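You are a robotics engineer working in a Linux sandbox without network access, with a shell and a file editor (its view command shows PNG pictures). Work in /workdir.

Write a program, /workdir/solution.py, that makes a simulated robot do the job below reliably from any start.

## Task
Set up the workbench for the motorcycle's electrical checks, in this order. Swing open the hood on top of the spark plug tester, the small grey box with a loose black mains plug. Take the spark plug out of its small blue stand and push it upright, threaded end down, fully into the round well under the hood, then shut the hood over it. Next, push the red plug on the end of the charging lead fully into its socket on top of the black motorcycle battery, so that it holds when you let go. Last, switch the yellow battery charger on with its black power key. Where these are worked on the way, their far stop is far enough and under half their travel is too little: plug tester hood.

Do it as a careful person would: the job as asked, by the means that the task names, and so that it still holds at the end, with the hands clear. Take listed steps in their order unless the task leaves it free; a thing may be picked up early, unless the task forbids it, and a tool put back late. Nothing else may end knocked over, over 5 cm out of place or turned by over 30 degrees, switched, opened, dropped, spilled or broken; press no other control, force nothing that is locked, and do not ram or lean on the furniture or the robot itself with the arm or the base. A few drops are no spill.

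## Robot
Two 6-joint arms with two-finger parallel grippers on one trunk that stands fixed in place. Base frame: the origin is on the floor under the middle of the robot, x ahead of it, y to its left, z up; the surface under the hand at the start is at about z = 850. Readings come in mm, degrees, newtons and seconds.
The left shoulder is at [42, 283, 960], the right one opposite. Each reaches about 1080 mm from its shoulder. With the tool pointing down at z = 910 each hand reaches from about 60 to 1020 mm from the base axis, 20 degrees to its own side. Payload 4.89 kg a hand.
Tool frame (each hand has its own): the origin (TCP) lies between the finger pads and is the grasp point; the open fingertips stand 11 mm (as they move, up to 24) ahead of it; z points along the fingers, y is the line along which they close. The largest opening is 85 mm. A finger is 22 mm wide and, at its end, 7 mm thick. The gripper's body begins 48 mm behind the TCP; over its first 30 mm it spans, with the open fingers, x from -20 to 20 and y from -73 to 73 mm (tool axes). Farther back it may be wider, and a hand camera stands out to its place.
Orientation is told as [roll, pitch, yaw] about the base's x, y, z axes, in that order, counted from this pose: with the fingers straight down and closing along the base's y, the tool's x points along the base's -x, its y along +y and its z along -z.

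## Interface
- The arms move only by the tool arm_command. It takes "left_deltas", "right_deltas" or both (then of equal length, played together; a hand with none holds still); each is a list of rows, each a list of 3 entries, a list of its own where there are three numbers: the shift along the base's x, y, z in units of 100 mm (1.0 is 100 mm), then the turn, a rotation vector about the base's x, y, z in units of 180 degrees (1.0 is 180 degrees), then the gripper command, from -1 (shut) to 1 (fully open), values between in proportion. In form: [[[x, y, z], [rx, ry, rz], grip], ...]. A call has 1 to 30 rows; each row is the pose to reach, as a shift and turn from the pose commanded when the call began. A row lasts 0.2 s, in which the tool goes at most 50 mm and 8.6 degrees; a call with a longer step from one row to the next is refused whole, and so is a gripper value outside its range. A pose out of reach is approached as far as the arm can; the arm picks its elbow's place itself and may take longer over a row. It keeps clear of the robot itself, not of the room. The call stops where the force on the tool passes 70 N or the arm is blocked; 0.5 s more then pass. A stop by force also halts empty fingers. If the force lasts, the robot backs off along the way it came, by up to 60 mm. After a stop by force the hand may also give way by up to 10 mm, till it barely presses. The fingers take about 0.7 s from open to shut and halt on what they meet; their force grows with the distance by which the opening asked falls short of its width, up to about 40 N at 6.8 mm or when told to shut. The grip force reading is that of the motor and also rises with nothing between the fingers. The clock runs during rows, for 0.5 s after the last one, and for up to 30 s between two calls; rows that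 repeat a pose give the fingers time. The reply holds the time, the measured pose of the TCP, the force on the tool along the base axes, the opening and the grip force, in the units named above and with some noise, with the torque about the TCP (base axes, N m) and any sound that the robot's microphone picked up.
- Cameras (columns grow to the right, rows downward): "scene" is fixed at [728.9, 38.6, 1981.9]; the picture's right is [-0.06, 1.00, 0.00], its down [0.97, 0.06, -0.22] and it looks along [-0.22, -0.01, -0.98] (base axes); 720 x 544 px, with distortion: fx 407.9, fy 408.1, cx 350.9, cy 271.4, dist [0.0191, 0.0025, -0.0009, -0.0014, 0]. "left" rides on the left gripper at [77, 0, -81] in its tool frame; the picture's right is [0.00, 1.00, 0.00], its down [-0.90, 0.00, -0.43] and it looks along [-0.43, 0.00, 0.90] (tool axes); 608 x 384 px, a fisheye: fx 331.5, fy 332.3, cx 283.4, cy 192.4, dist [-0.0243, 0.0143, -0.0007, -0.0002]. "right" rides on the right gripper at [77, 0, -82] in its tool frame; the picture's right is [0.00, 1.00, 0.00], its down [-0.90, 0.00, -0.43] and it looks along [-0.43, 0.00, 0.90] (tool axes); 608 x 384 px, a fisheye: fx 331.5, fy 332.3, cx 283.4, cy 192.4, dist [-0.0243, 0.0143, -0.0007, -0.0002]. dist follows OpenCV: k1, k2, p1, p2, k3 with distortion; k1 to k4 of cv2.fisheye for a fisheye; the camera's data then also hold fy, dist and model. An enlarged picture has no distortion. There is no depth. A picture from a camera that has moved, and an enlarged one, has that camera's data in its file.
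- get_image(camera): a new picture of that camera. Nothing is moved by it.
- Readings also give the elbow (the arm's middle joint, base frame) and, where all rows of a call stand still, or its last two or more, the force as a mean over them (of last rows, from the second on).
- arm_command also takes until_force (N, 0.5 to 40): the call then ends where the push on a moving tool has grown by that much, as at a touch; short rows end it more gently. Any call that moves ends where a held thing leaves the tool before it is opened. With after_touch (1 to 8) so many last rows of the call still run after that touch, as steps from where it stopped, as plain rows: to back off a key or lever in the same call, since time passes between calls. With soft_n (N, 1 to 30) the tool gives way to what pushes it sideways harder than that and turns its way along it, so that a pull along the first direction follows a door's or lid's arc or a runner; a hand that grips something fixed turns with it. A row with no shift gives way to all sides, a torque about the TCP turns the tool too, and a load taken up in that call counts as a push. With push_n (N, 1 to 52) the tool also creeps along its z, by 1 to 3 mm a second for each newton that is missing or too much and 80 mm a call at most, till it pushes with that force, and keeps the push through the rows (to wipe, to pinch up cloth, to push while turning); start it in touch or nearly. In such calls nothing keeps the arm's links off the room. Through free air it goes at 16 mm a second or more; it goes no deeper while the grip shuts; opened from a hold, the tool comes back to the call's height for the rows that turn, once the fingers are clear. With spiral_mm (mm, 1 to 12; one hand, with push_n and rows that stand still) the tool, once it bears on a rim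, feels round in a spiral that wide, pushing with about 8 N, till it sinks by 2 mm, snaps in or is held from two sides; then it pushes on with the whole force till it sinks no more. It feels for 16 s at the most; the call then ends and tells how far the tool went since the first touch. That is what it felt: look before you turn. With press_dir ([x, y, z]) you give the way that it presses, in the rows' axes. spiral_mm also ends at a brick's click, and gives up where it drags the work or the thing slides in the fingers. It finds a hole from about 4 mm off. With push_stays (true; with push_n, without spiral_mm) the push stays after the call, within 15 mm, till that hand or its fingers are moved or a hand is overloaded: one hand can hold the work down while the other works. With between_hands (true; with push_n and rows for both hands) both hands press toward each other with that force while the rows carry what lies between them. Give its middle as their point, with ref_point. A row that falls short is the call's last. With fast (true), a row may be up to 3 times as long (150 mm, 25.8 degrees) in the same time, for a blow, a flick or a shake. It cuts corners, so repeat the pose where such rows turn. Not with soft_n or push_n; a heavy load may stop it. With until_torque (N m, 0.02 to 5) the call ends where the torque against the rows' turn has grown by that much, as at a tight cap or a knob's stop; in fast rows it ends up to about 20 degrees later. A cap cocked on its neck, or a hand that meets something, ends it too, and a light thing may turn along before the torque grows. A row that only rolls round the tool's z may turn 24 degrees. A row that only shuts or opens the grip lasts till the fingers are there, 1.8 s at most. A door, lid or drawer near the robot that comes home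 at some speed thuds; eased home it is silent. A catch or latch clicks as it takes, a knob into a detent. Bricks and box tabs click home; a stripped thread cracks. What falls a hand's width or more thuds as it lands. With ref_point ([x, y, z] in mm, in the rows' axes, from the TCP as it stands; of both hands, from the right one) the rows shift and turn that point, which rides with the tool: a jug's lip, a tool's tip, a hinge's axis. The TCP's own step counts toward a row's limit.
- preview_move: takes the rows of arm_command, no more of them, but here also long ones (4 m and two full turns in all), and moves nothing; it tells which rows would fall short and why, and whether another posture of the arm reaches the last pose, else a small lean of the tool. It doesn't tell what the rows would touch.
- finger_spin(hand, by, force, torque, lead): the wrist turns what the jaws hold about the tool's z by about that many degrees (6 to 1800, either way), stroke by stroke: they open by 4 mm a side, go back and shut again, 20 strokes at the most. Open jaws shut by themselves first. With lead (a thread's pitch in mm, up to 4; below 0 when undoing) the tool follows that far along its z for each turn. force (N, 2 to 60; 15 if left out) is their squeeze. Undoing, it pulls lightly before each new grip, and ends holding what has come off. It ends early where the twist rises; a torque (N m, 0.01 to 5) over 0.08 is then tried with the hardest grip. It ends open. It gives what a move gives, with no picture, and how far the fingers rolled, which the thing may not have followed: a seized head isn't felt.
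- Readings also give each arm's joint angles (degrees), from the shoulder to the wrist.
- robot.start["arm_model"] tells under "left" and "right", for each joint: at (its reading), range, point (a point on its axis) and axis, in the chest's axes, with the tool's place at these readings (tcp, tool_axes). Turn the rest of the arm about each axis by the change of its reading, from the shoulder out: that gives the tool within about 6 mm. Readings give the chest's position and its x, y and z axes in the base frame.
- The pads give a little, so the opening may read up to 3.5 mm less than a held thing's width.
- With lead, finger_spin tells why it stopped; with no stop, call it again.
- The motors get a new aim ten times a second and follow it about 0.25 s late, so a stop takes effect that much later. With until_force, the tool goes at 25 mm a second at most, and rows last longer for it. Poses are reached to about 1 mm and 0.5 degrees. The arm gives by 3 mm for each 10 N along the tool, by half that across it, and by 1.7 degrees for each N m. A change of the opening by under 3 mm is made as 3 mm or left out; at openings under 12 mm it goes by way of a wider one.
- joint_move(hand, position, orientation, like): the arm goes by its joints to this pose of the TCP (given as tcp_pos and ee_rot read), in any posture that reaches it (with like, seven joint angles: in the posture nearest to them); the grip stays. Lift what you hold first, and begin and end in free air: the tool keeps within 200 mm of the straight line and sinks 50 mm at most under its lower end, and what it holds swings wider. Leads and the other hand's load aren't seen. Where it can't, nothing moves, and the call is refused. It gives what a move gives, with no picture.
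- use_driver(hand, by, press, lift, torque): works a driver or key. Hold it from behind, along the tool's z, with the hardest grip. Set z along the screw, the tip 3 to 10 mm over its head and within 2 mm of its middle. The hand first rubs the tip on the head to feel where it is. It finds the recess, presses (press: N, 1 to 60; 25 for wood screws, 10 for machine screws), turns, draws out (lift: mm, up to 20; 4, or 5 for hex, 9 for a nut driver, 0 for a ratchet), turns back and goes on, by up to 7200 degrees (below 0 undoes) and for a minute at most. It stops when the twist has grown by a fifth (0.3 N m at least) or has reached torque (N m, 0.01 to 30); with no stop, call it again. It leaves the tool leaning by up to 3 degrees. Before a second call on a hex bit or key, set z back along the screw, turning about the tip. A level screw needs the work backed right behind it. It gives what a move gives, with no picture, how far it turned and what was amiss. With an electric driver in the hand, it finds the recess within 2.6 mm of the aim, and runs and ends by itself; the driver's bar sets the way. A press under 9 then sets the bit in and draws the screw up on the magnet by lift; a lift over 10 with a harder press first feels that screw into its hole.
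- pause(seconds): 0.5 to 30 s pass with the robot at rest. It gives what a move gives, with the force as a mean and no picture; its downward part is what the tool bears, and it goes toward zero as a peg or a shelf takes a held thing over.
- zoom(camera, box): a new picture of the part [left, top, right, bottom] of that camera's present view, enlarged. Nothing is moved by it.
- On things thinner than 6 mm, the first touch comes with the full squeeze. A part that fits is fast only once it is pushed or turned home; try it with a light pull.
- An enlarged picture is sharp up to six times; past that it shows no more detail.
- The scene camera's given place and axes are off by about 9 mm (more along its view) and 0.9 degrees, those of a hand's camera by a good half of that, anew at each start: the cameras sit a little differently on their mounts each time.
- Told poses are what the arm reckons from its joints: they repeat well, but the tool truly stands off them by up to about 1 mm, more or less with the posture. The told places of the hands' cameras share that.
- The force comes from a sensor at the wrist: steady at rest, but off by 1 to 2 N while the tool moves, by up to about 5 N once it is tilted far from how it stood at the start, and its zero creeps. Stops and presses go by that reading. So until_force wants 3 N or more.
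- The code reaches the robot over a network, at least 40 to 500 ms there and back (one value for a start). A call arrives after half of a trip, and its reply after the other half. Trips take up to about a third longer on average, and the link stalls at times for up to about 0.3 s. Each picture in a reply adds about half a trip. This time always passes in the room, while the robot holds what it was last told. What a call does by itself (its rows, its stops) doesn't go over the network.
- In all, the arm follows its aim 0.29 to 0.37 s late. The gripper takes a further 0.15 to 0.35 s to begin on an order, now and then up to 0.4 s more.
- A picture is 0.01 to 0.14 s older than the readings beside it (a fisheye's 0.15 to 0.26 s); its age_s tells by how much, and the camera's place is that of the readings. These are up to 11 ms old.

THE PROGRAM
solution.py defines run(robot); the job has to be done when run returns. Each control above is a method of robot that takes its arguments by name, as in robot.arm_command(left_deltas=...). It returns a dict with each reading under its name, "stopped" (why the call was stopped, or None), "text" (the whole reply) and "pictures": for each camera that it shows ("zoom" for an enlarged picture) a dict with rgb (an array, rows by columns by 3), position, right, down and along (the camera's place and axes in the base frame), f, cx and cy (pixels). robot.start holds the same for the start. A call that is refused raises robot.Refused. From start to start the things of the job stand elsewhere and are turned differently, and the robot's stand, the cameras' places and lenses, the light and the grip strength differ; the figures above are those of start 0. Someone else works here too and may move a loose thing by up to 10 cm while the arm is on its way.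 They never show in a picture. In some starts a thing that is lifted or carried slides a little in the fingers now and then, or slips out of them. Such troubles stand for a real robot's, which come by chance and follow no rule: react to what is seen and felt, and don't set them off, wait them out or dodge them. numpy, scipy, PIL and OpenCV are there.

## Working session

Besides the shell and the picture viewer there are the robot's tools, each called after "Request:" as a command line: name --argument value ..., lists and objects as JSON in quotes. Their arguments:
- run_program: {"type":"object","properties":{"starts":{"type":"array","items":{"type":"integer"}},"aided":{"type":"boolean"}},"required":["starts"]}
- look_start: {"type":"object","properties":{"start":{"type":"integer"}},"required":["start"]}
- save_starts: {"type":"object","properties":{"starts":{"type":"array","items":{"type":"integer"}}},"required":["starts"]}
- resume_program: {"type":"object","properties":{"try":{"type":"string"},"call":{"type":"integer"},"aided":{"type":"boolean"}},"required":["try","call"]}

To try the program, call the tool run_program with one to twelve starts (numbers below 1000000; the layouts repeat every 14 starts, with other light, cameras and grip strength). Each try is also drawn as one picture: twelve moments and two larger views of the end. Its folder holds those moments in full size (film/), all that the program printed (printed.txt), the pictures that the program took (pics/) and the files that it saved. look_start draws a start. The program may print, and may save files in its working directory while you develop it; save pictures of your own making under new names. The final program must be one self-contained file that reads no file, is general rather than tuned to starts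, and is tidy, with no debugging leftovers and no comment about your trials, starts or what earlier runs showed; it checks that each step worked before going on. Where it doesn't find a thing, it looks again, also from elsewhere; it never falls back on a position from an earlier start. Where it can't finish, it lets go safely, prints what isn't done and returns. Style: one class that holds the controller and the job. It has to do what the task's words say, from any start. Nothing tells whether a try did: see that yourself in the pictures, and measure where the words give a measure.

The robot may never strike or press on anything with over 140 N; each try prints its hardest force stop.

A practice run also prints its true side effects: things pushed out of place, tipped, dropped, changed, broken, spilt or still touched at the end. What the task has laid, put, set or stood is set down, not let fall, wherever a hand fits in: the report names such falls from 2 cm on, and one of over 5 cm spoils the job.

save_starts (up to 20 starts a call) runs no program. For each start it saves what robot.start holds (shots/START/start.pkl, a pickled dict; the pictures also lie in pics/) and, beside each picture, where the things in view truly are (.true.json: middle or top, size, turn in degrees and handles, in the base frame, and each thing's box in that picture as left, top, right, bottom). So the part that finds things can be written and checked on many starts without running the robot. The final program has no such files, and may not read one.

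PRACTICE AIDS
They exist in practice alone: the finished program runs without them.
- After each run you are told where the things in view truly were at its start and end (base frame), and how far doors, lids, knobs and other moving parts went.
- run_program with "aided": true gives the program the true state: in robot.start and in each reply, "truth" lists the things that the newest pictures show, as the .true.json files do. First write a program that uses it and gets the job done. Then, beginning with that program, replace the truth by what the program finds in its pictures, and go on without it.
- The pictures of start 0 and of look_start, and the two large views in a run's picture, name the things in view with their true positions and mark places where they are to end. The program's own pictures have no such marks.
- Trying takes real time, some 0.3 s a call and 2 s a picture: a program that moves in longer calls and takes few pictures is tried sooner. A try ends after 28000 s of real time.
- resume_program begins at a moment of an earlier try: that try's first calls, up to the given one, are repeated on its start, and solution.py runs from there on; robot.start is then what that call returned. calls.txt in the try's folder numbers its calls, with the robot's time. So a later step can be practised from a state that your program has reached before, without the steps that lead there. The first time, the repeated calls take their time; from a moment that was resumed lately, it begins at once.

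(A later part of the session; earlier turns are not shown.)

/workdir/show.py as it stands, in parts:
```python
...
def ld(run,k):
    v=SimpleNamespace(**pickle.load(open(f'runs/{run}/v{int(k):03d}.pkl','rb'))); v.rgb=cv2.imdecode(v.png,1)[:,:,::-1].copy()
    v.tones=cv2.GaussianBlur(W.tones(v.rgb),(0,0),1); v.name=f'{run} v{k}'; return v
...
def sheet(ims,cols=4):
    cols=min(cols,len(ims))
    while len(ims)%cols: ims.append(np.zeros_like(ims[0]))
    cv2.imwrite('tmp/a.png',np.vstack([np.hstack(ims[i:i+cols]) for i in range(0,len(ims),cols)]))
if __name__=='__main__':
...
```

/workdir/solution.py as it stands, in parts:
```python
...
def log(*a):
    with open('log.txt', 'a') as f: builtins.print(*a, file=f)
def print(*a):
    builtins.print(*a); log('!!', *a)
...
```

Request:
run_program --starts '[114,109]' --aided true

```text
start 114: the program ran to its end; ended at 434 s after 282 calls; force stops 0; side effects: none; picture: runs/031_start114/film.png
truly, at the start (base frame, mm): plug tester hood middle [385.0, -100.0, 973.0], turned to -0.0 degrees (shut 0.0, open 80.0); spark plug middle [420.0, 143.0, 896.0], turned -90.0 degrees; plug tester well top [400.0, -100.0, 910.0], turned -90.0 degrees; motorcycle battery middle [690.0, 87.0, 921.0], turned -179.0 degrees; charger power key middle [935.0, 58.0, 924.0], slid to -0.0 (shut 0.0, open 2.0); plug test key middle [310.0, -149.0, 911.0], slid to -0.0 (shut 0.0, open 2.0); copper paste tin middle [525.0, 210.0, 863.0], turned -90.0 degrees; spark plug tester middle [364.0, -100.0, 889.0], turned -90.0 degrees; spark plug tester plug middle [440.0, -250.0, 871.0], turned -90.0 degrees; spark plug tester cord middle [391.0, -209.0, 868.0]; radiator cap middle [635.0, 280.0, 856.0],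 turned -90.0 degrees; spark plug stand middle [420.0, 120.0, 861.0], turned -90.0 degrees; sponge middle [530.0, -255.0, 866.0]; bronze bush middle [720.0, 300.0, 890.0], slid to 0.0 (shut 0.0, open 26.0); wire brush middle [625.0, -160.0, 870.0], turned -90.0 degrees; spanner middle [580.0, 70.0, 854.0], turned -90.0 degrees
truly, at the end (base frame, mm): plug tester hood middle [386.0, -100.0, 973.0], turned to -0.0 degrees (shut 0.0, open 80.0); spark plug middle [399.0, -101.0, 951.0], turned -92.0 degrees; plug tester well top [400.0, -100.0, 910.0], turned -90.0 degrees; motorcycle battery middle [690.0, 87.0, 921.0], turned -179.0 degrees; charger power key middle [935.0, 58.0, 924.0], slid to -0.0 (shut 0.0, open 2.0); measuring jug middle [530.0, -620.0, 922.0], turned -90.0 degrees; brake disc middle [570.0, -420.0, 852.0], turned -90.0 degrees; red workshop rag middle [600.0, 504.0, 855.0], its own corners [[470.0, 629.0, 853.0], [472.0, 382.0, 855.0], [729.0, 383.0, 853.0], [730.0, 630.0, 854.0]], 97% lying open; press ram middle [910.0, 340.0, 1045.0], slid to 0.0 (shut 0.0, open 36.0); bronze bush middle [720.0, 300.0, 890.0], slid to 0.0 (shut 0.0, open 26.0); lid middle [540.0, -800.0, 1065.0], turned -180.0 degrees; sponge middle [530.0, -255.0, 866.0]; spark plug tester plug middle [440.0, -250.0, 871.0], turned -90.0 degrees; radiator cap middle [635.0, 280.0, 856.0], turned -90.0 degrees; brake pad middle [740.0, -375.0, 855.0], turned -90.0 degrees; suspension rocker middle [720.0, 300.0, 864.0], turned -90.0 degrees
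truly, parts that move: plug tester hood turns from 0 (shut) to 80 (open) degrees: -0 at the start, -0 to 80 on the way, -0 at the end; charger power key slides from 0 (shut) to 2 (open) mm: -0 at the start, -0 to 1.3 on the way, -0 at the end; plug test key slides from 0 (shut) to 2 (open) mm: -0 at the start, -0 to -0 on the way, -0 at the end; bronze bush slides from 0 (shut) to 26 (open) mm: 0 at the start, 0 to 0 on the way, 0 at the end; press ram slides from 0 (shut) to 36 (open) mm: 0 at the start, 0 to 0 on the way, 0 at the end; bath start key slides from 0 (shut) to 2 (open) mm: -0 at the start, -0 to -0 on the way, -0 at the end; bath timer dial turns from 0 (shut) to 90 (open) degrees: 0 at the start, 0 to 0 on the way, 0 at the end; high tension contact slides from 0 (shut) to 5 (open) mm: -0 at the start, -0 to -0 on the way, -0 at the end
The workbench is set up.

start 109: the program ran to its end; ended at 418 s after 278 calls; force stops 0; side effects: none; picture: runs/031_start109/film.png
truly, at the start (base frame, mm): plug tester hood middle [385.0, -50.0, 973.0], turned to -0.0 degrees (shut 0.0, open 80.0); spark plug middle [420.0, 192.0, 896.0], turned -90.0 degrees; plug tester well top [400.0, -50.0, 910.0], turned -90.0 degrees; motorcycle battery middle [685.0, 150.0, 921.0], turned -178.0 degrees; charger power key middle [935.0, 108.0, 924.0], slid to -0.0 (shut 0.0, open 2.0); plug test key middle [310.0, -99.0, 911.0], slid to -0.0 (shut 0.0, open 2.0); spark plug tester plug middle [440.0, -200.0, 871.0], turned -90.0 degrees; spark plug tester middle [364.0, -50.0, 889.0], turned -90.0 degrees; spark plug tester cord middle [391.0, -159.0, 868.0]; sponge middle [530.0, -205.0, 866.0]; wire brush middle [625.0, -110.0,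 870.0], turned -90.0 degrees; copper paste tin middle [525.0, 260.0, 863.0], turned -90.0 degrees; spark plug stand middle [420.0, 170.0, 861.0], turned -90.0 degrees; radiator cap middle [635.0, 330.0, 856.0], turned -90.0 degrees; float bowl middle [700.0, -178.0, 867.0], turned -80.0 degrees; front sprocket middle [700.0, -70.0, 854.0], turned -90.0 degrees
truly, at the end (base frame, mm): plug tester hood middle [385.0, -50.0, 973.0], turned to -0.0 degrees (shut 0.0, open 80.0); spark plug middle [399.0, -50.0, 951.0], turned -90.0 degrees; plug tester well top [400.0, -50.0, 910.0], turned -90.0 degrees; motorcycle battery middle [685.0, 150.0, 921.0], turned -178.0 degrees; charger power key middle [935.0, 108.0, 924.0], slid to -0.0 (shut 0.0, open 2.0); measuring jug middle [530.0, -570.0, 922.0], turned -90.0 degrees; lid middle [540.0, -750.0, 1065.0], turned 180.0 degrees; charging plug middle [685.0, 150.0, 993.0], turned -90.0 degrees; bronze bush middle [720.0, 350.0, 890.0], slid to 0.0 (shut 0.0, open 26.0); brake disc middle [570.0, -370.0, 852.0], turned -90.0 degrees; press ram middle [910.0, 390.0, 1045.0], slid to 0.0 (shut 0.0, open 36.0); radiator cap middle [635.0, 330.0, 856.0], turned -90.0 degrees; red workshop rag middle [600.0, 554.0, 855.0], its own corners [[470.0, 679.0, 853.0], [472.0, 432.0, 855.0], [729.0, 432.0, 853.0], [730.0, 680.0, 854.0]], 97% lying open; copper paste tin middle [525.0, 260.0, 863.0], turned -90.0 degrees; suspension rocker middle [720.0, 350.0, 864.0], turned -90.0 degrees; press lever middle [986.0, 340.0, 1190.0], turned to 0.0 degrees (shut 0.0, open 114.0)
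truly, parts that move: plug tester hood turns from 0 (shut) to 80 (open) degrees: -0 at the start, -0 to 80 on the way, -0 at the end; charger power key slides from 0 (shut) to 2 (open) mm: -0 at the start, -0 to 1.5 on the way, -0 at the end; plug test key slides from 0 (shut) to 2 (open) mm: -0 at the start, -0 to -0 on the way, -0 at the end; bronze bush slides from 0 (shut) to 26 (open) mm: 0 at the start, 0 to 0 on the way, 0 at the end; press ram slides from 0 (shut) to 36 (open) mm: 0 at the start, 0 to 0 on the way, 0 at the end; press lever turns from 0 (shut) to 114 (open) degrees: 0 at the start, 0 to 0 on the way, 0 at the end; bath timer dial turns from 0 (shut) to 90 (open) degrees: 0 at the start, 0 to 0 on the way, 0 at the end; bath start key slides from 0 (shut) to 2 (open) mm: -0 at the start, -0 to -0 on the way, -0 at the end
The workbench is set up.
```

```bash
cd /workdir; cp final_v1.py solution.py; for r in 031_start114 031_start109; do echo $r; sed -n '/push the charging/,/switch the/p' runs/$r/log.txt | grep 'push \|TRUTH\|choose\|plug q' | tail -16 | cut -c1-150; done; python - <<'E'
import glob,re
from show import *
for f in sorted(glob.glob('runs/02[4-7]_*/log.txt')):
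    run=f.split('/')[1]; L=open(f).read()
    ks=re.findall(r'v(\d+) #\d+ check l charging plug',L)
    if ks:
        t=ld(run,ks[-1]).T['charging plug']; print(run,t['centre'],t.get('tilt'),L.count('heard: snap'),end=' | ')
E
```

```text
031_start114
  choose left [743.7 -21.3 888.8] [ 43.6 -30.    0. ] clear 25.7
  v59 #219 check l charging plug q0.91  [750.5 -15.  850. ] [-4.2 -0.   0. ] err [ 0.5  0.  -0. ] tilt 0
  choose left [ 683.    79.4 1041.6] [ 43.6 -29.8  -0. ] clear 5.0
  v60 #228 check l charging plug q0.99  [ 637.2   91.  1012.3] [-2.8  0.  -0.1] err [0.3 0.  0.3] tilt 0
   TRUTH {'centre': [637.0, 91.0, 1027.0], 'yaw': -90.0, 'tilt': 0, 'foot_top_z': [1012.0, 1042.0]}
   TRUTH {'centre': [689.0, 86.0, 1023.0], 'yaw': -90.0, 'tilt': 0, 'foot_top_z': [1008.0, 1038.0]}
   push 17 [ 682.1   79.1 1026.9] [1.7 0.5 2.4] [-1.4  1.7  0.5] t
   push 12 [ 681.9   80.1 1017. ] [ 1.1  5.9 28.9] [1.7 0.6 0.9] heard: snap
   push 5 [ 682.2   80.1 1017.1] [ 3.5  3.7 12.2] [1.6 0.4 1.6] ]
   push 5 [ 682.3   80.2 1017.2] [3.6 3.1 4.7] [0.9 0.7 1.2] ]
   push 5 [ 682.4   80.2 1017.2] [3.4 2.8 1. ] [0.3 0.7 1. ] ]
   push 5 [ 682.4   80.3 1017.2] [ 3.4  2.6 -0.7] [-0.3  0.9  0.9] ]
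   push 5 [ 682.5   80.2 1017.1] [ 3.5  2.1 -2.9] [-0.1  0.9  1.1] ]
   TRUTH {'centre': [689.0, 87.0, 993.0], 'yaw': -90.0, 'tilt': 0, 'foot_top_z': [978.0, 1008.0]}
   TRUTH {'centre': [689.0, 87.0, 993.0], 'yaw': -90.0, 'tilt': 0, 'foot_top_z': [978.0, 1008.0]}
  v65 #252 check l charging plug q0.78  [689.1  86.1 977.6] [-1.3 -0.2  0.1] err [ 0.1 -0.9 -0.4] tilt 0
031_start109
  v58 #208 measure charging plug q0.86 [750.5  34.6 850.8] [-1.5  0.   0. ] tilt 0 err [ 0.5 -0.4  0.8] tilt 0 -90.0
  choose left [742.1  30.1 889.6] [ 28.5 -30.    0. ] clear 23.3
  v59 #215 check l charging plug q0.94  [750.9  34.7 850.8] [-3.8 -0.1  0. ] err [ 0.9 -0.3  0.8] tilt 0
  choose left [ 677.5  144.1 1040.3] [ 28.5 -30.    0. ] clear 5.0
  v60 #225 check l charging plug q0.94  [ 636.1  167.  1013. ] [-4.3  0.3 -0.2] err [1.2 0.1 1. ] tilt 0
   TRUTH {'centre': [635.0, 167.0, 1027.0], 'yaw': -90.0, 'tilt': 0, 'foot_top_z': [1012.0, 1042.0]}
   TRUTH {'centre': [684.0, 149.0, 1023.0], 'yaw': -90.0, 'tilt': 0, 'foot_top_z': [1008.0, 1038.0]}
   push 18 [ 676.5  144.9 1023.9] [-1.2 -0.8 -0.5] [ 1.4 -2.3  0.5] t
   push 12 [ 676.2  144.9 1015.1] [-0.1  2.4 28.4] [ 3.6 -4.4  0.5] heard: snap
   push 5 [ 676.6  145.  1015.2] [1.1 0.7 9.4] [ 3.6 -3.7  1.1] ]
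   push 5 [ 676.7  145.  1015.3] [1.6 0.  2. ] [ 2.5 -3.5  1.1] ]
   push 5 [ 676.9  144.9 1015.1] [ 1.6 -0.6  0.5] [ 2.6 -3.2  1.2] ]
   push 5 [ 676.9  145.  1015.2] [ 2.1 -1.2 -3.2] [ 2.4 -2.9  1.2] ]
   TRUTH {'centre': [685.0, 150.0, 993.0], 'yaw': -90.0, 'tilt': 0, 'foot_top_z': [978.0, 1008.0]}
   TRUTH {'centre': [685.0, 150.0, 993.0], 'yaw': -90.0, 'tilt': 1, 'foot_top_z': [978.0, 1008.0]}
  v65 #248 check l charging plug q0.73  [685.2 149.2 979.1] [-1.9 -0.1 -0.4] err [ 0.1 -0.7  1.1] tilt 1
024_start30 [750.0, -15.0, 865.0] 0 0 | 024_start33 [658.0, 165.0, 993.0] 1 1 | 024_start34 [697.0, 158.0, 993.0] 1 1 | 024_start36 [681.0, 232.0, 994.0] 4 1 | 024_start37 [717.0, 190.0, 993.0] 0 1 | 024_start38 [640.0, 263.0, 1026.0] 3 0 | 025_start42 [682.0, 155.0, 993.0] 0 1 | 025_start43 [685.0, 176.0, 993.0] 0 1 | 025_start44 [690.0, 87.0, 993.0] 0 1 | 025_start45 [677.0, 195.0, 993.0] 0 1 | 025_start46 [705.0, 162.0, 993.0] 0 1 | 025_start47 [657.0, 165.0, 993.0] 0 1 | 025_start48 [696.0, 158.0, 993.0] 0 1 | 026_start49 [714.0, 168.0, 993.0] 0 1 | 026_start50 [682.0, 233.0, 993.0] 0 1 | 026_start51 [718.0, 190.0, 993.0] 0 1 | 026_start52 [679.0, 227.0, 993.0] 0 1 | 026_start53 [686.0, 150.0, 993.0] 1 1 | 026_start54 [665.0, 126.0, 993.0] 0 1 | 026_start55 [674.0, 193.0, 993.0] 0 1 | 027_start56 [682.0, 156.0, 993.0] 0 1 | 027_start58 [690.0, 87.0, 993.0] 1 1 | 027_start60 [705.0, 162.0, 993.0] 2 1 | 027_start67 [685.0, 150.0, 993.0] 0 1 | 
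```

```bash
cd /workdir; md5sum solution.py main.py; python - <<'E'
import glob,cv2,numpy as np
z=sorted(glob.glob('runs/030_start109/pics/*zoom*.png'),key=lambda f:int(f.split('/')[-1].split('_')[0]))
ims=[]
for f in z[58:66]:
    im=cv2.imread(f); k=300/max(im.shape); im=cv2.resize(im,None,fx=k,fy=k,interpolation=cv2.INTER_AREA)
    im=cv2.copyMakeBorder(im,0,300-im.shape[0],0,300-im.shape[1],cv2.BORDER_CONSTANT); cv2.putText(im,f.split('/')[-1],(4,16),0,.5,(255,255,0),1); ims.append(im)
cv2.imwrite('tmp/a.png',np.vstack([np.hstack(ims[:4]),np.hstack(ims[4:])]))
E
```

```text
64a12c05605ca50a907b75fb63d5310e  solution.py
64a12c05605ca50a907b75fb63d5310e  main.py
```

View /workdir/tmp/a.png

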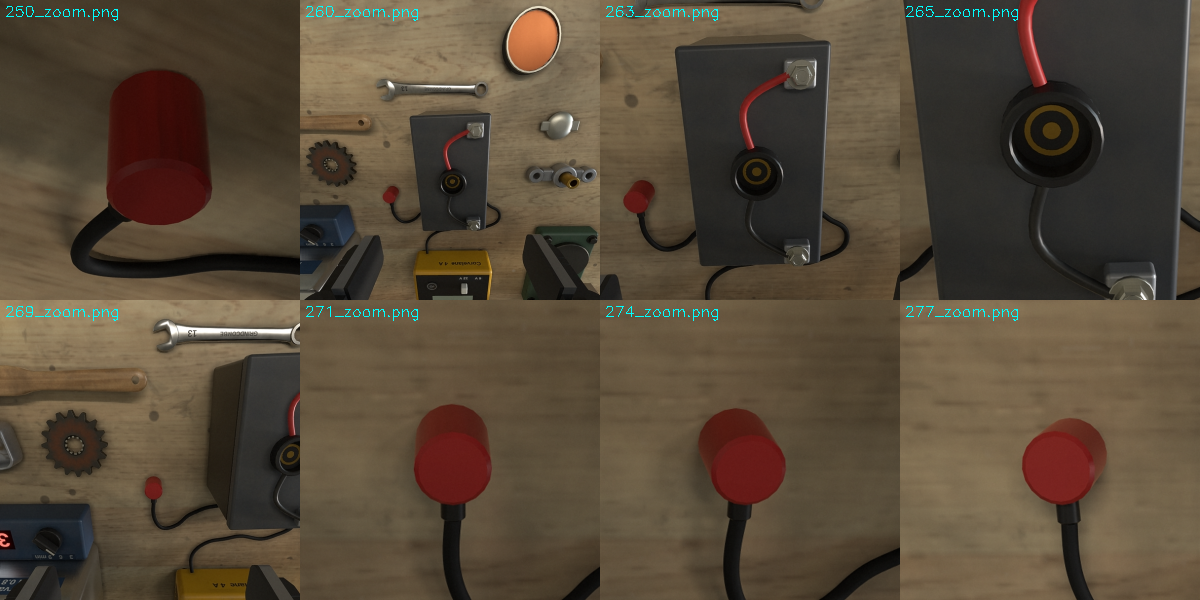

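Request:
run_program --starts '[117,118,119,120,2001,2002,2003,2004,2005,2006,2007,2008]'

```text
start 117: the program ran to its end; ended at 430 s after 278 calls; force stops 0; side effects: none; picture: runs/032_start117/film.png
truly, at the start (base frame, mm): plug tester hood middle [385.0, -50.0, 973.0], turned to -0.0 degrees (shut 0.0, open 80.0); spark plug middle [420.0, 192.0, 896.0], turned -90.0 degrees; plug tester well top [400.0, -50.0, 910.0], turned -90.0 degrees; motorcycle battery middle [657.0, 165.0, 921.0], turned 88.0 degrees; charger power key middle [935.0, 108.0, 924.0], slid to -0.0 (shut 0.0, open 2.0); plug test key middle [310.0, -99.0, 911.0], slid to -0.0 (shut 0.0, open 2.0); spark plug tester middle [364.0, -50.0, 889.0], turned -90.0 degrees; copper paste tin middle [525.0, 260.0, 863.0], turned -90.0 degrees; spark plug tester cord middle [391.0, -159.0, 868.0]; spark plug tester plug middle [440.0, -200.0, 871.0], turned -90.0 degrees; radiator cap middle [635.0, 330.0, 856.0], turned -90.0 degrees; bronze bush middle [720.0, 350.0, 890.0], slid to 0.0 (shut 0.0, open 26.0); spark plug stand middle [420.0, 170.0, 861.0], turned -90.0 degrees; sponge middle [530.0, -205.0, 866.0]; suspension rocker middle [720.0, 350.0, 864.0], turned -90.0 degrees
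truly, at the end (base frame, mm): plug tester hood middle [386.0, -50.0, 973.0], turned to -0.0 degrees (shut 0.0, open 80.0); spark plug middle [400.0, -50.0, 951.0], turned -95.0 degrees; plug tester well top [401.0, -50.0, 910.0], turned -90.0 degrees; motorcycle battery middle [657.0, 165.0, 921.0], turned 88.0 degrees; charger power key middle [935.0, 108.0, 924.0], slid to -0.0 (shut 0.0, open 2.0); measuring jug middle [530.0, -570.0, 922.0], turned -90.0 degrees; charging plug middle [658.0, 165.0, 993.0], turned -90.0 degrees; lid middle [540.0, -750.0, 1065.0], turned 180.0 degrees; bronze bush middle [720.0, 350.0, 890.0], slid to 0.0 (shut 0.0, open 26.0); brake disc middle [570.0, -370.0, 852.0], turned -90.0 degrees; press ram middle [910.0, 390.0, 1045.0], slid to 0.0 (shut 0.0, open 36.0); radiator cap middle [635.0, 330.0, 856.0], turned -90.0 degrees; red workshop rag middle [600.0, 554.0, 855.0], its own corners [[470.0, 679.0, 853.0], [472.0, 432.0, 855.0], [729.0, 432.0, 853.0], [730.0, 680.0, 854.0]], 97% lying open; copper paste tin middle [525.0, 260.0, 863.0], turned -90.0 degrees; suspension rocker middle [720.0, 350.0, 864.0], turned -90.0 degrees; press lever middle [986.0, 340.0, 1190.0], turned to 0.0 degrees (shut 0.0, open 114.0)
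truly, parts that move: plug tester hood turns from 0 (shut) to 80 (open) degrees: -0 at the start, -0 to 80 on the way, -0 at the end; charger power key slides from 0 (shut) to 2 (open) mm: -0 at the start, -0 to 1.4 on the way, -0 at the end; plug test key slides from 0 (shut) to 2 (open) mm: -0 at the start, -0 to -0 on the way, -0 at the end; bronze bush slides from 0 (shut) to 26 (open) mm: 0 at the start, 0 to 0 on the way, 0 at the end; press ram slides from 0 (shut) to 36 (open) mm: 0 at the start, 0 to 0 on the way, 0 at the end; press lever turns from 0 (shut) to 114 (open) degrees: 0 at the start, 0 to 0 on the way, 0 at the end; bath timer dial turns from 0 (shut) to 90 (open) degrees: 0 at the start, 0 to 0 on the way, 0 at the end; bath start key slides from 0 (shut) to 2 (open) mm: -0 at the start, -0 to -0 on the way, -0 at the end
The workbench is set up.

start 118: the program ran to its end; ended at 468 s after 279 calls; force stops 0; side effects: none; picture: runs/032_start118/film.png
truly, at the start (base frame, mm): plug tester hood middle [385.0, -50.0, 973.0], turned to -0.0 degrees (shut 0.0, open 80.0); spark plug middle [420.0, 192.0, 896.0], turned -90.0 degrees; plug tester well top [400.0, -50.0, 910.0], turned -90.0 degrees; motorcycle battery middle [697.0, 158.0, 921.0], turned -91.0 degrees; charger power key middle [935.0, 108.0, 924.0], slid to -0.0 (shut 0.0, open 2.0); copper paste tin middle [525.0, 260.0, 863.0], turned -90.0 degrees; plug test key middle [310.0, -99.0, 911.0], slid to -0.0 (shut 0.0, open 2.0); spark plug stand middle [420.0, 170.0, 861.0], turned -90.0 degrees; spark plug tester middle [364.0, -50.0, 889.0], turned -90.0 degrees; spanner middle [580.0, 120.0, 854.0], turned -90.0 degrees; radiator cap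 middle [635.0, 330.0, 856.0], turned -90.0 degrees; spark plug tester cord middle [391.0, -159.0, 868.0]; spark plug tester plug middle [440.0, -200.0, 871.0], turned -90.0 degrees; bronze bush middle [720.0, 350.0, 890.0], slid to 0.0 (shut 0.0, open 26.0); suspension rocker middle [720.0, 350.0, 864.0], turned -90.0 degrees; sponge middle [530.0, -205.0, 866.0]
truly, at the end (base frame, mm): plug tester hood middle [385.0, -50.0, 973.0], turned to 0.2 degrees (shut 0.0, open 80.0); spark plug middle [398.0, -49.0, 951.0], turned -101.0 degrees; plug tester well top [400.0, -50.0, 910.0], turned -90.0 degrees; motorcycle battery middle [697.0, 158.0, 921.0], turned -91.0 degrees; charger power key middle [935.0, 108.0, 924.0], slid to -0.0 (shut 0.0, open 2.0); measuring jug middle [530.0, -570.0, 922.0], turned -90.0 degrees; lid middle [540.0, -750.0, 1065.0], turned 180.0 degrees; charging plug middle [698.0, 158.0, 993.0], turned -91.0 degrees; bronze bush middle [720.0, 350.0, 890.0], slid to 0.0 (shut 0.0, open 26.0); press ram middle [910.0, 390.0, 1045.0], slid to 0.0 (shut 0.0, open 36.0); brake disc middle [570.0, -370.0, 852.0], turned -90.0 degrees; radiator cap middle [635.0, 330.0, 856.0], turned -90.0 degrees; red workshop rag middle [600.0, 554.0, 855.0], its own corners [[470.0, 679.0, 853.0], [472.0, 432.0, 855.0], [729.0, 432.0, 853.0], [730.0, 680.0, 854.0]], 97% lying open; copper paste tin middle [525.0, 260.0, 863.0], turned -90.0 degrees; suspension rocker middle [720.0, 350.0, 864.0], turned -90.0 degrees; press lever middle [986.0, 340.0, 1190.0], turned to 0.0 degrees (shut 0.0, open 114.0)
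truly, parts that move: plug tester hood turns from 0 (shut) to 80 (open) degrees: -0 at the start, -0 to 80 on the way, 0.2 at the end; charger power key slides from 0 (shut) to 2 (open) mm: -0 at the start, -0 to 1.5 on the way, -0 at the end; plug test key slides from 0 (shut) to 2 (open) mm: -0 at the start, -0 to -0 on the way, -0 at the end; bronze bush slides from 0 (shut) to 26 (open) mm: 0 at the start, 0 to 0 on the way, 0 at the end; press ram slides from 0 (shut) to 36 (open) mm: 0 at the start, 0 to 0 on the way, 0 at the end; press lever turns from 0 (shut) to 114 (open) degrees: 0 at the start, 0 to 0 on the way, 0 at the end; bath timer dial turns from 0 (shut) to 90 (open) degrees: 0 at the start, 0 to 0 on the way, 0 at the end; bath start key slides from 0 (shut) to 2 (open) mm: -0 at the start, -0 to -0 on the way, -0 at the end
The workbench is set up.

start 119: the program ran to its end; ended at 474 s after 278 calls; force stops 0; side effects: none; picture: runs/032_start119/film.png
truly, at the start (base frame, mm): plug tester hood middle [385.0, -50.0, 973.0], turned to -0.0 degrees (shut 0.0, open 80.0); spark plug middle [420.0, 193.0, 896.0], turned -90.0 degrees; plug tester well top [400.0, -50.0, 910.0], turned -90.0 degrees; motorcycle battery middle [714.0, 168.0, 921.0], turned 89.0 degrees; charger power key middle [935.0, 108.0, 924.0], slid to -0.0 (shut 0.0, open 2.0); copper paste tin middle [525.0, 260.0, 863.0], turned -90.0 degrees; spark plug tester plug middle [440.0, -200.0, 871.0], turned -90.0 degrees; plug test key middle [310.0, -99.0, 911.0], slid to -0.0 (shut 0.0, open 2.0); spark plug tester cord middle [391.0, -159.0, 868.0]; spark plug stand middle [420.0, 170.0, 861.0], turned -90.0 degrees; spark plug tester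 middle [364.0, -50.0, 889.0], turned -90.0 degrees; sponge middle [530.0, -205.0, 866.0]; radiator cap middle [635.0, 330.0, 856.0], turned -90.0 degrees; bronze bush middle [720.0, 350.0, 890.0], slid to 0.0 (shut 0.0, open 26.0); wire brush middle [625.0, -110.0, 870.0], turned -90.0 degrees; spanner middle [580.0, 120.0, 854.0], turned -90.0 degrees
truly, at the end (base frame, mm): plug tester hood middle [385.0, -50.0, 973.0], turned to -0.0 degrees (shut 0.0, open 80.0); spark plug middle [400.0, -51.0, 951.0], turned -95.0 degrees; plug tester well top [400.0, -50.0, 910.0], turned -90.0 degrees; motorcycle battery middle [714.0, 168.0, 921.0], turned 89.0 degrees; charger power key middle [935.0, 108.0, 924.0], slid to -0.0 (shut 0.0, open 2.0); measuring jug middle [530.0, -570.0, 922.0], turned -90.0 degrees; lid middle [540.0, -750.0, 1065.0], turned -180.0 degrees; charging plug middle [714.0, 168.0, 993.0], turned -91.0 degrees; bronze bush middle [720.0, 350.0, 890.0], slid to 0.0 (shut 0.0, open 26.0); brake disc middle [570.0, -370.0, 852.0], turned -90.0 degrees; press ram middle [910.0, 390.0, 1045.0], slid to 0.0 (shut 0.0, open 36.0); radiator cap middle [635.0, 330.0, 856.0], turned -90.0 degrees; red workshop rag middle [600.0, 554.0, 855.0], its own corners [[470.0, 679.0, 853.0], [472.0, 432.0, 855.0], [729.0, 433.0, 853.0], [730.0, 680.0, 854.0]], 97% lying open; copper paste tin middle [525.0, 260.0, 863.0], turned -90.0 degrees; suspension rocker middle [720.0, 350.0, 864.0], turned -90.0 degrees; press lever middle [986.0, 340.0, 1190.0], turned to 0.0 degrees (shut 0.0, open 114.0)
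truly, parts that move: plug tester hood turns from 0 (shut) to 80 (open) degrees: -0 at the start, -0 to 80 on the way, -0 at the end; charger power key slides from 0 (shut) to 2 (open) mm: -0 at the start, -0 to 1.5 on the way, -0 at the end; plug test key slides from 0 (shut) to 2 (open) mm: -0 at the start, -0 to -0 on the way, -0 at the end; bronze bush slides from 0 (shut) to 26 (open) mm: 0 at the start, 0 to 0 on the way, 0 at the end; press ram slides from 0 (shut) to 36 (open) mm: 0 at the start, 0 to 0 on the way, 0 at the end; press lever turns from 0 (shut) to 114 (open) degrees: 0 at the start, 0 to 0 on the way, 0 at the end; bath timer dial turns from 0 (shut) to 90 (open) degrees: 0 at the start, 0 to 0 on the way, 0 at the end; bath start key slides from 0 (shut) to 2 (open) mm: -0 at the start, -0 to -0 on the way, -0 at the end
The workbench is set up.

start 120: the program ran to its end; ended at 401 s after 276 calls; force stops 0; side effects: none; picture: runs/032_start120/film.png
truly, at the start (base frame, mm): plug tester hood middle [385.0, 0.0, 973.0], turned to -0.0 degrees (shut 0.0, open 80.0); spark plug middle [420.0, 242.0, 896.0], turned -90.0 degrees; plug tester well top [400.0, 0.0, 910.0], turned -90.0 degrees; motorcycle battery middle [681.0, 233.0, 921.0], turned -103.0 degrees; charger power key middle [935.0, 158.0, 924.0], slid to -0.0 (shut 0.0, open 2.0); copper paste tin middle [525.0, 310.0, 863.0], turned -90.0 degrees; plug test key middle [310.0, -49.0, 911.0], slid to -0.0 (shut 0.0, open 2.0); spark plug stand middle [420.0, 220.0, 861.0], turned -90.0 degrees; spark plug tester plug middle [440.0, -150.0, 871.0], turned -90.0 degrees; spark plug tester middle [364.0, 0.0, 889.0], turned -90.0 degrees; spark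 plug tester cord middle [391.0, -109.0, 868.0]; radiator cap middle [635.0, 380.0, 856.0], turned -90.0 degrees; spanner middle [580.0, 170.0, 854.0], turned -90.0 degrees; bronze bush middle [720.0, 400.0, 890.0], slid to 0.0 (shut 0.0, open 26.0)
truly, at the end (base frame, mm): plug tester hood middle [385.0, 0.0, 973.0], turned to -0.0 degrees (shut 0.0, open 80.0); spark plug middle [399.0, -1.0, 951.0], turned -97.0 degrees; plug tester well top [400.0, 0.0, 910.0], turned -90.0 degrees; motorcycle battery middle [681.0, 233.0, 921.0], turned -103.0 degrees; charger power key middle [935.0, 158.0, 924.0], slid to -0.0 (shut 0.0, open 2.0); lid middle [540.0, -700.0, 1065.0], turned 180.0 degrees; charging plug middle [682.0, 233.0, 993.0], turned -90.0 degrees; measuring jug middle [530.0, -520.0, 922.0], turned -90.0 degrees; bronze bush middle [720.0, 400.0, 890.0], slid to 0.0 (shut 0.0, open 26.0); press ram middle [910.0, 440.0, 1045.0], slid to 0.0 (shut 0.0, open 36.0); radiator cap middle [635.0, 380.0, 856.0], turned -90.0 degrees; copper paste tin middle [525.0, 310.0, 863.0], turned -90.0 degrees; brake disc middle [570.0, -320.0, 852.0], turned -90.0 degrees; motor oil bottle middle [540.0, -700.0, 961.0], turned 180.0 degrees; M10 hex bolt middle [670.0, -514.0, 858.0], turned -10.0 degrees; suspension rocker middle [720.0, 400.0, 864.0], turned -90.0 degrees
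truly, parts that move: plug tester hood turns from 0 (shut) to 80 (open) degrees: -0 at the start, -0 to 80 on the way, -0 at the end; charger power key slides from 0 (shut) to 2 (open) mm: -0 at the start, -0 to 1.5 on the way, -0 at the end; plug test key slides from 0 (shut) to 2 (open) mm: -0 at the start, -0 to -0 on the way, -0 at the end; bronze bush slides from 0 (shut) to 26 (open) mm: 0 at the start, 0 to 0 on the way, 0 at the end; press ram slides from 0 (shut) to 36 (open) mm: 0 at the start, 0 to 0 on the way, 0 at the end; press lever turns from 0 (shut) to 114 (open) degrees: 0 at the start, 0 to 0 on the way, 0 at the end; bath start key slides from 0 (shut) to 2 (open) mm: -0 at the start, -0 to -0 on the way, -0 at the end; bath timer dial turns from 0 (shut) to 90 (open) degrees: 0 at the start, 0 to 0 on the way, 0 at the end
The workbench is set up.

start 2001: the program ran to its end; ended at 504 s after 277 calls; force stops 0; side effects: none; picture: runs/032_start2001/film.png
truly, at the start (base frame, mm): plug tester hood middle [385.0, -50.0, 973.0], turned to -0.0 degrees (shut 0.0, open 80.0); spark plug middle [420.0, 192.0, 896.0], turned -90.0 degrees; plug tester well top [400.0, -50.0, 910.0], turned -90.0 degrees; motorcycle battery middle [673.0, 193.0, 921.0], turned 86.0 degrees; charger power key middle [935.0, 108.0, 924.0], slid to -0.0 (shut 0.0, open 2.0); plug test key middle [310.0, -99.0, 911.0], slid to -0.0 (shut 0.0, open 2.0); spark plug tester middle [364.0, -50.0, 889.0], turned -90.0 degrees; copper paste tin middle [525.0, 260.0, 863.0], turned -90.0 degrees; spark plug tester cord middle [391.0, -159.0, 868.0]; spark plug tester plug middle [440.0, -200.0, 871.0], turned -90.0 degrees; spark plug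 stand middle [420.0, 170.0, 861.0], turned -90.0 degrees; spanner middle [580.0, 120.0, 854.0], turned -90.0 degrees; radiator cap middle [635.0, 330.0, 856.0], turned -90.0 degrees; sponge middle [530.0, -205.0, 866.0]; bronze bush middle [720.0, 350.0, 890.0], slid to 0.0 (shut 0.0, open 26.0); wire brush middle [625.0, -110.0, 870.0], turned -90.0 degrees
truly, at the end (base frame, mm): plug tester hood middle [385.0, -50.0, 973.0], turned to -0.0 degrees (shut 0.0, open 80.0); spark plug middle [399.0, -50.0, 951.0], turned -92.0 degrees; plug tester well top [400.0, -50.0, 910.0], turned -90.0 degrees; motorcycle battery middle [673.0, 193.0, 921.0], turned 86.0 degrees; charger power key middle [935.0, 108.0, 924.0], slid to -0.0 (shut 0.0, open 2.0); charging plug middle [674.0, 193.0, 993.0], turned -90.0 degrees; measuring jug middle [530.0, -570.0, 922.0], turned -90.0 degrees; lid middle [540.0, -750.0, 1065.0], turned 180.0 degrees; bronze bush middle [720.0, 350.0, 890.0], slid to 0.0 (shut 0.0, open 26.0); brake disc middle [570.0, -370.0, 852.0], turned -90.0 degrees; press ram middle [910.0, 390.0, 1045.0], slid to 0.0 (shut 0.0, open 36.0); radiator cap middle [635.0, 330.0, 856.0], turned -90.0 degrees; red workshop rag middle [600.0, 554.0, 855.0], its own corners [[470.0, 679.0, 853.0], [472.0, 432.0, 855.0], [729.0, 432.0, 853.0], [730.0, 680.0, 854.0]], 97% lying open; copper paste tin middle [525.0, 260.0, 863.0], turned -90.0 degrees; suspension rocker middle [720.0, 350.0, 864.0], turned -90.0 degrees; press lever middle [986.0, 340.0, 1190.0], turned to 0.0 degrees (shut 0.0, open 114.0)
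truly, parts that move: plug tester hood turns from 0 (shut) to 80 (open) degrees: -0 at the start, -0 to 80 on the way, -0 at the end; charger power key slides from 0 (shut) to 2 (open) mm: -0 at the start, -0 to 1.5 on the way, -0 at the end; plug test key slides from 0 (shut) to 2 (open) mm: -0 at the start, -0 to -0 on the way, -0 at the end; bronze bush slides from 0 (shut) to 26 (open) mm: 0 at the start, 0 to 0 on the way, 0 at the end; press ram slides from 0 (shut) to 36 (open) mm: 0 at the start, 0 to 0 on the way, 0 at the end; press lever turns from 0 (shut) to 114 (open) degrees: 0 at the start, 0 to 0 on the way, 0 at the end; bath timer dial turns from 0 (shut) to 90 (open) degrees: 0 at the start, 0 to 0 on the way, 0 at the end; bath start key slides from 0 (shut) to 2 (open) mm: -0 at the start, -0 to -0 on the way, -0 at the end
The workbench is set up.

start 2002: the program ran to its end; ended at 452 s after 280 calls; force stops 0; side effects: none; picture: runs/032_start2002/film.png
truly, at the start (base frame, mm): plug tester hood middle [385.0, -50.0, 973.0], turned to -0.0 degrees (shut 0.0, open 80.0); spark plug middle [420.0, 192.0, 896.0], turned -90.0 degrees; motorcycle battery middle [682.0, 155.0, 921.0], turned -85.0 degrees; charger power key middle [935.0, 108.0, 924.0], slid to -0.0 (shut 0.0, open 2.0); plug test key middle [310.0, -99.0, 911.0], slid to -0.0 (shut 0.0, open 2.0); spark plug tester middle [364.0, -50.0, 889.0], turned -90.0 degrees; spark plug tester cord middle [391.0, -159.0, 868.0]; spark plug tester plug middle [440.0, -200.0, 871.0], turned -90.0 degrees; spark plug stand middle [420.0, 170.0, 861.0], turned -90.0 degrees
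truly, at the end (base frame, mm): plug tester hood middle [385.0, -50.0, 973.0], turned to -0.0 degrees (shut 0.0, open 80.0); spark plug middle [399.0, -49.0, 951.0], turned -95.0 degrees; plug tester well top [400.0, -50.0, 910.0], turned -90.0 degrees; motorcycle battery middle [682.0, 155.0, 921.0], turned -85.0 degrees; charger power key middle [935.0, 108.0, 924.0], slid to -0.0 (shut 0.0, open 2.0); measuring jug middle [530.0, -570.0, 922.0], turned -90.0 degrees; lid middle [540.0, -750.0, 1065.0], turned 180.0 degrees; charging plug middle [683.0, 155.0, 993.0], turned -90.0 degrees; bronze bush middle [720.0, 350.0, 890.0], slid to 0.0 (shut 0.0, open 26.0); brake disc middle [570.0, -370.0, 852.0], turned -90.0 degrees; press ram middle [910.0, 390.0, 1045.0], slid to 0.0 (shut 0.0, open 36.0); radiator cap middle [635.0, 330.0, 856.0], turned -90.0 degrees; red workshop rag middle [600.0, 554.0, 855.0], its own corners [[470.0, 679.0, 853.0], [472.0, 432.0, 855.0], [729.0, 432.0, 853.0], [730.0, 680.0, 854.0]], 97% lying open; copper paste tin middle [525.0, 260.0, 863.0], turned -90.0 degrees; suspension rocker middle [720.0, 350.0, 864.0], turned -90.0 degrees; M10 hex bolt middle [670.0, -564.0, 858.0], turned -10.0 degrees
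truly, parts that move: plug tester hood turns from 0 (shut) to 80 (open) degrees: -0 at the start, -0 to 80 on the way, -0 at the end; charger power key slides from 0 (shut) to 2 (open) mm: -0 at the start, -0 to 1.5 on the way, -0 at the end; plug test key slides from 0 (shut) to 2 (open) mm: -0 at the start, -0 to -0 on the way, -0 at the end; bronze bush slides from 0 (shut) to 26 (open) mm: 0 at the start, 0 to 0 on the way, 0 at the end; press ram slides from 0 (shut) to 36 (open) mm: 0 at the start, 0 to 0 on the way, 0 at the end; press lever turns from 0 (shut) to 114 (open) degrees: 0 at the start, 0 to 0 on the way, 0 at the end; bath timer dial turns from 0 (shut) to 90 (open) degrees: 0 at the start, 0 to 0 on the way, 0 at the end; bath start key slides from 0 (shut) to 2 (open) mm: -0 at the start, -0 to -0 on the way, -0 at the end
The workbench is set up.

start 2003: the program ran to its end; ended at 402 s after 276 calls; force stops 0; side effects: none; picture: runs/032_start2003/film.png
truly, at the start (base frame, mm): plug tester hood middle [385.0, -50.0, 973.0], turned to -0.0 degrees (shut 0.0, open 80.0); spark plug middle [420.0, 192.0, 896.0], turned -90.0 degrees; plug tester well top [400.0, -50.0, 910.0], turned -90.0 degrees; motorcycle battery middle [684.0, 176.0, 921.0], turned 89.0 degrees; charger power key middle [935.0, 108.0, 924.0], slid to -0.0 (shut 0.0, open 2.0); plug test key middle [310.0, -99.0, 911.0], slid to -0.0 (shut 0.0, open 2.0); spark plug tester middle [364.0, -50.0, 889.0], turned -90.0 degrees; spark plug tester plug middle [440.0, -200.0, 871.0], turned -90.0 degrees; spark plug tester cord middle [391.0, -159.0, 868.0]; spark plug stand middle [420.0, 170.0, 861.0], turned -90.0 degrees; copper paste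 tin middle [525.0, 260.0, 863.0], turned -90.0 degrees
truly, at the end (base frame, mm): plug tester hood middle [385.0, -50.0, 973.0], turned to -0.0 degrees (shut 0.0, open 80.0); spark plug middle [398.0, -50.0, 951.0], turned -88.0 degrees; plug tester well top [400.0, -50.0, 910.0], turned -90.0 degrees; motorcycle battery middle [684.0, 176.0, 921.0], turned 89.0 degrees; charger power key middle [935.0, 108.0, 924.0], slid to -0.0 (shut 0.0, open 2.0); measuring jug middle [530.0, -570.0, 922.0], turned -90.0 degrees; lid middle [540.0, -750.0, 1065.0], turned 180.0 degrees; charging plug middle [684.0, 176.0, 993.0], turned -90.0 degrees; bronze bush middle [720.0, 350.0, 890.0], slid to 0.0 (shut 0.0, open 26.0); brake disc middle [570.0, -370.0, 852.0], turned -90.0 degrees; press ram middle [910.0, 390.0, 1045.0], slid to 0.0 (shut 0.0, open 36.0); radiator cap middle [635.0, 330.0, 856.0], turned -90.0 degrees; red workshop rag middle [600.0, 554.0, 855.0], its own corners [[470.0, 679.0, 853.0], [472.0, 432.0, 855.0], [729.0, 432.0, 853.0], [730.0, 680.0, 854.0]], 97% lying open; copper paste tin middle [525.0, 260.0, 863.0], turned -90.0 degrees; suspension rocker middle [720.0, 350.0, 864.0], turned -90.0 degrees; press lever middle [986.0, 340.0, 1190.0], turned to 0.0 degrees (shut 0.0, open 114.0)
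truly, parts that move: plug tester hood turns from 0 (shut) to 80 (open) degrees: -0 at the start, -0 to 80 on the way, -0 at the end; charger power key slides from 0 (shut) to 2 (open) mm: -0 at the start, -0 to 1.5 on the way, -0 at the end; plug test key slides from 0 (shut) to 2 (open) mm: -0 at the start, -0 to -0 on the way, -0 at the end; bronze bush slides from 0 (shut) to 26 (open) mm: 0 at the start, 0 to 0 on the way, 0 at the end; press ram slides from 0 (shut) to 36 (open) mm: 0 at the start, 0 to 0 on the way, 0 at the end; press lever turns from 0 (shut) to 114 (open) degrees: 0 at the start, 0 to 0 on the way, 0 at the end; bath timer dial turns from 0 (shut) to 90 (open) degrees: 0 at the start, 0 to 0 on the way, 0 at the end; bath start key slides from 0 (shut) to 2 (open) mm: -0 at the start, -0 to -0 on the way, -0 at the end
The workbench is set up.

start 2004: the program ran to its end; ended at 574 s after 357 calls; force stops 0; side effects: none; picture: runs/032_start2004/film.png
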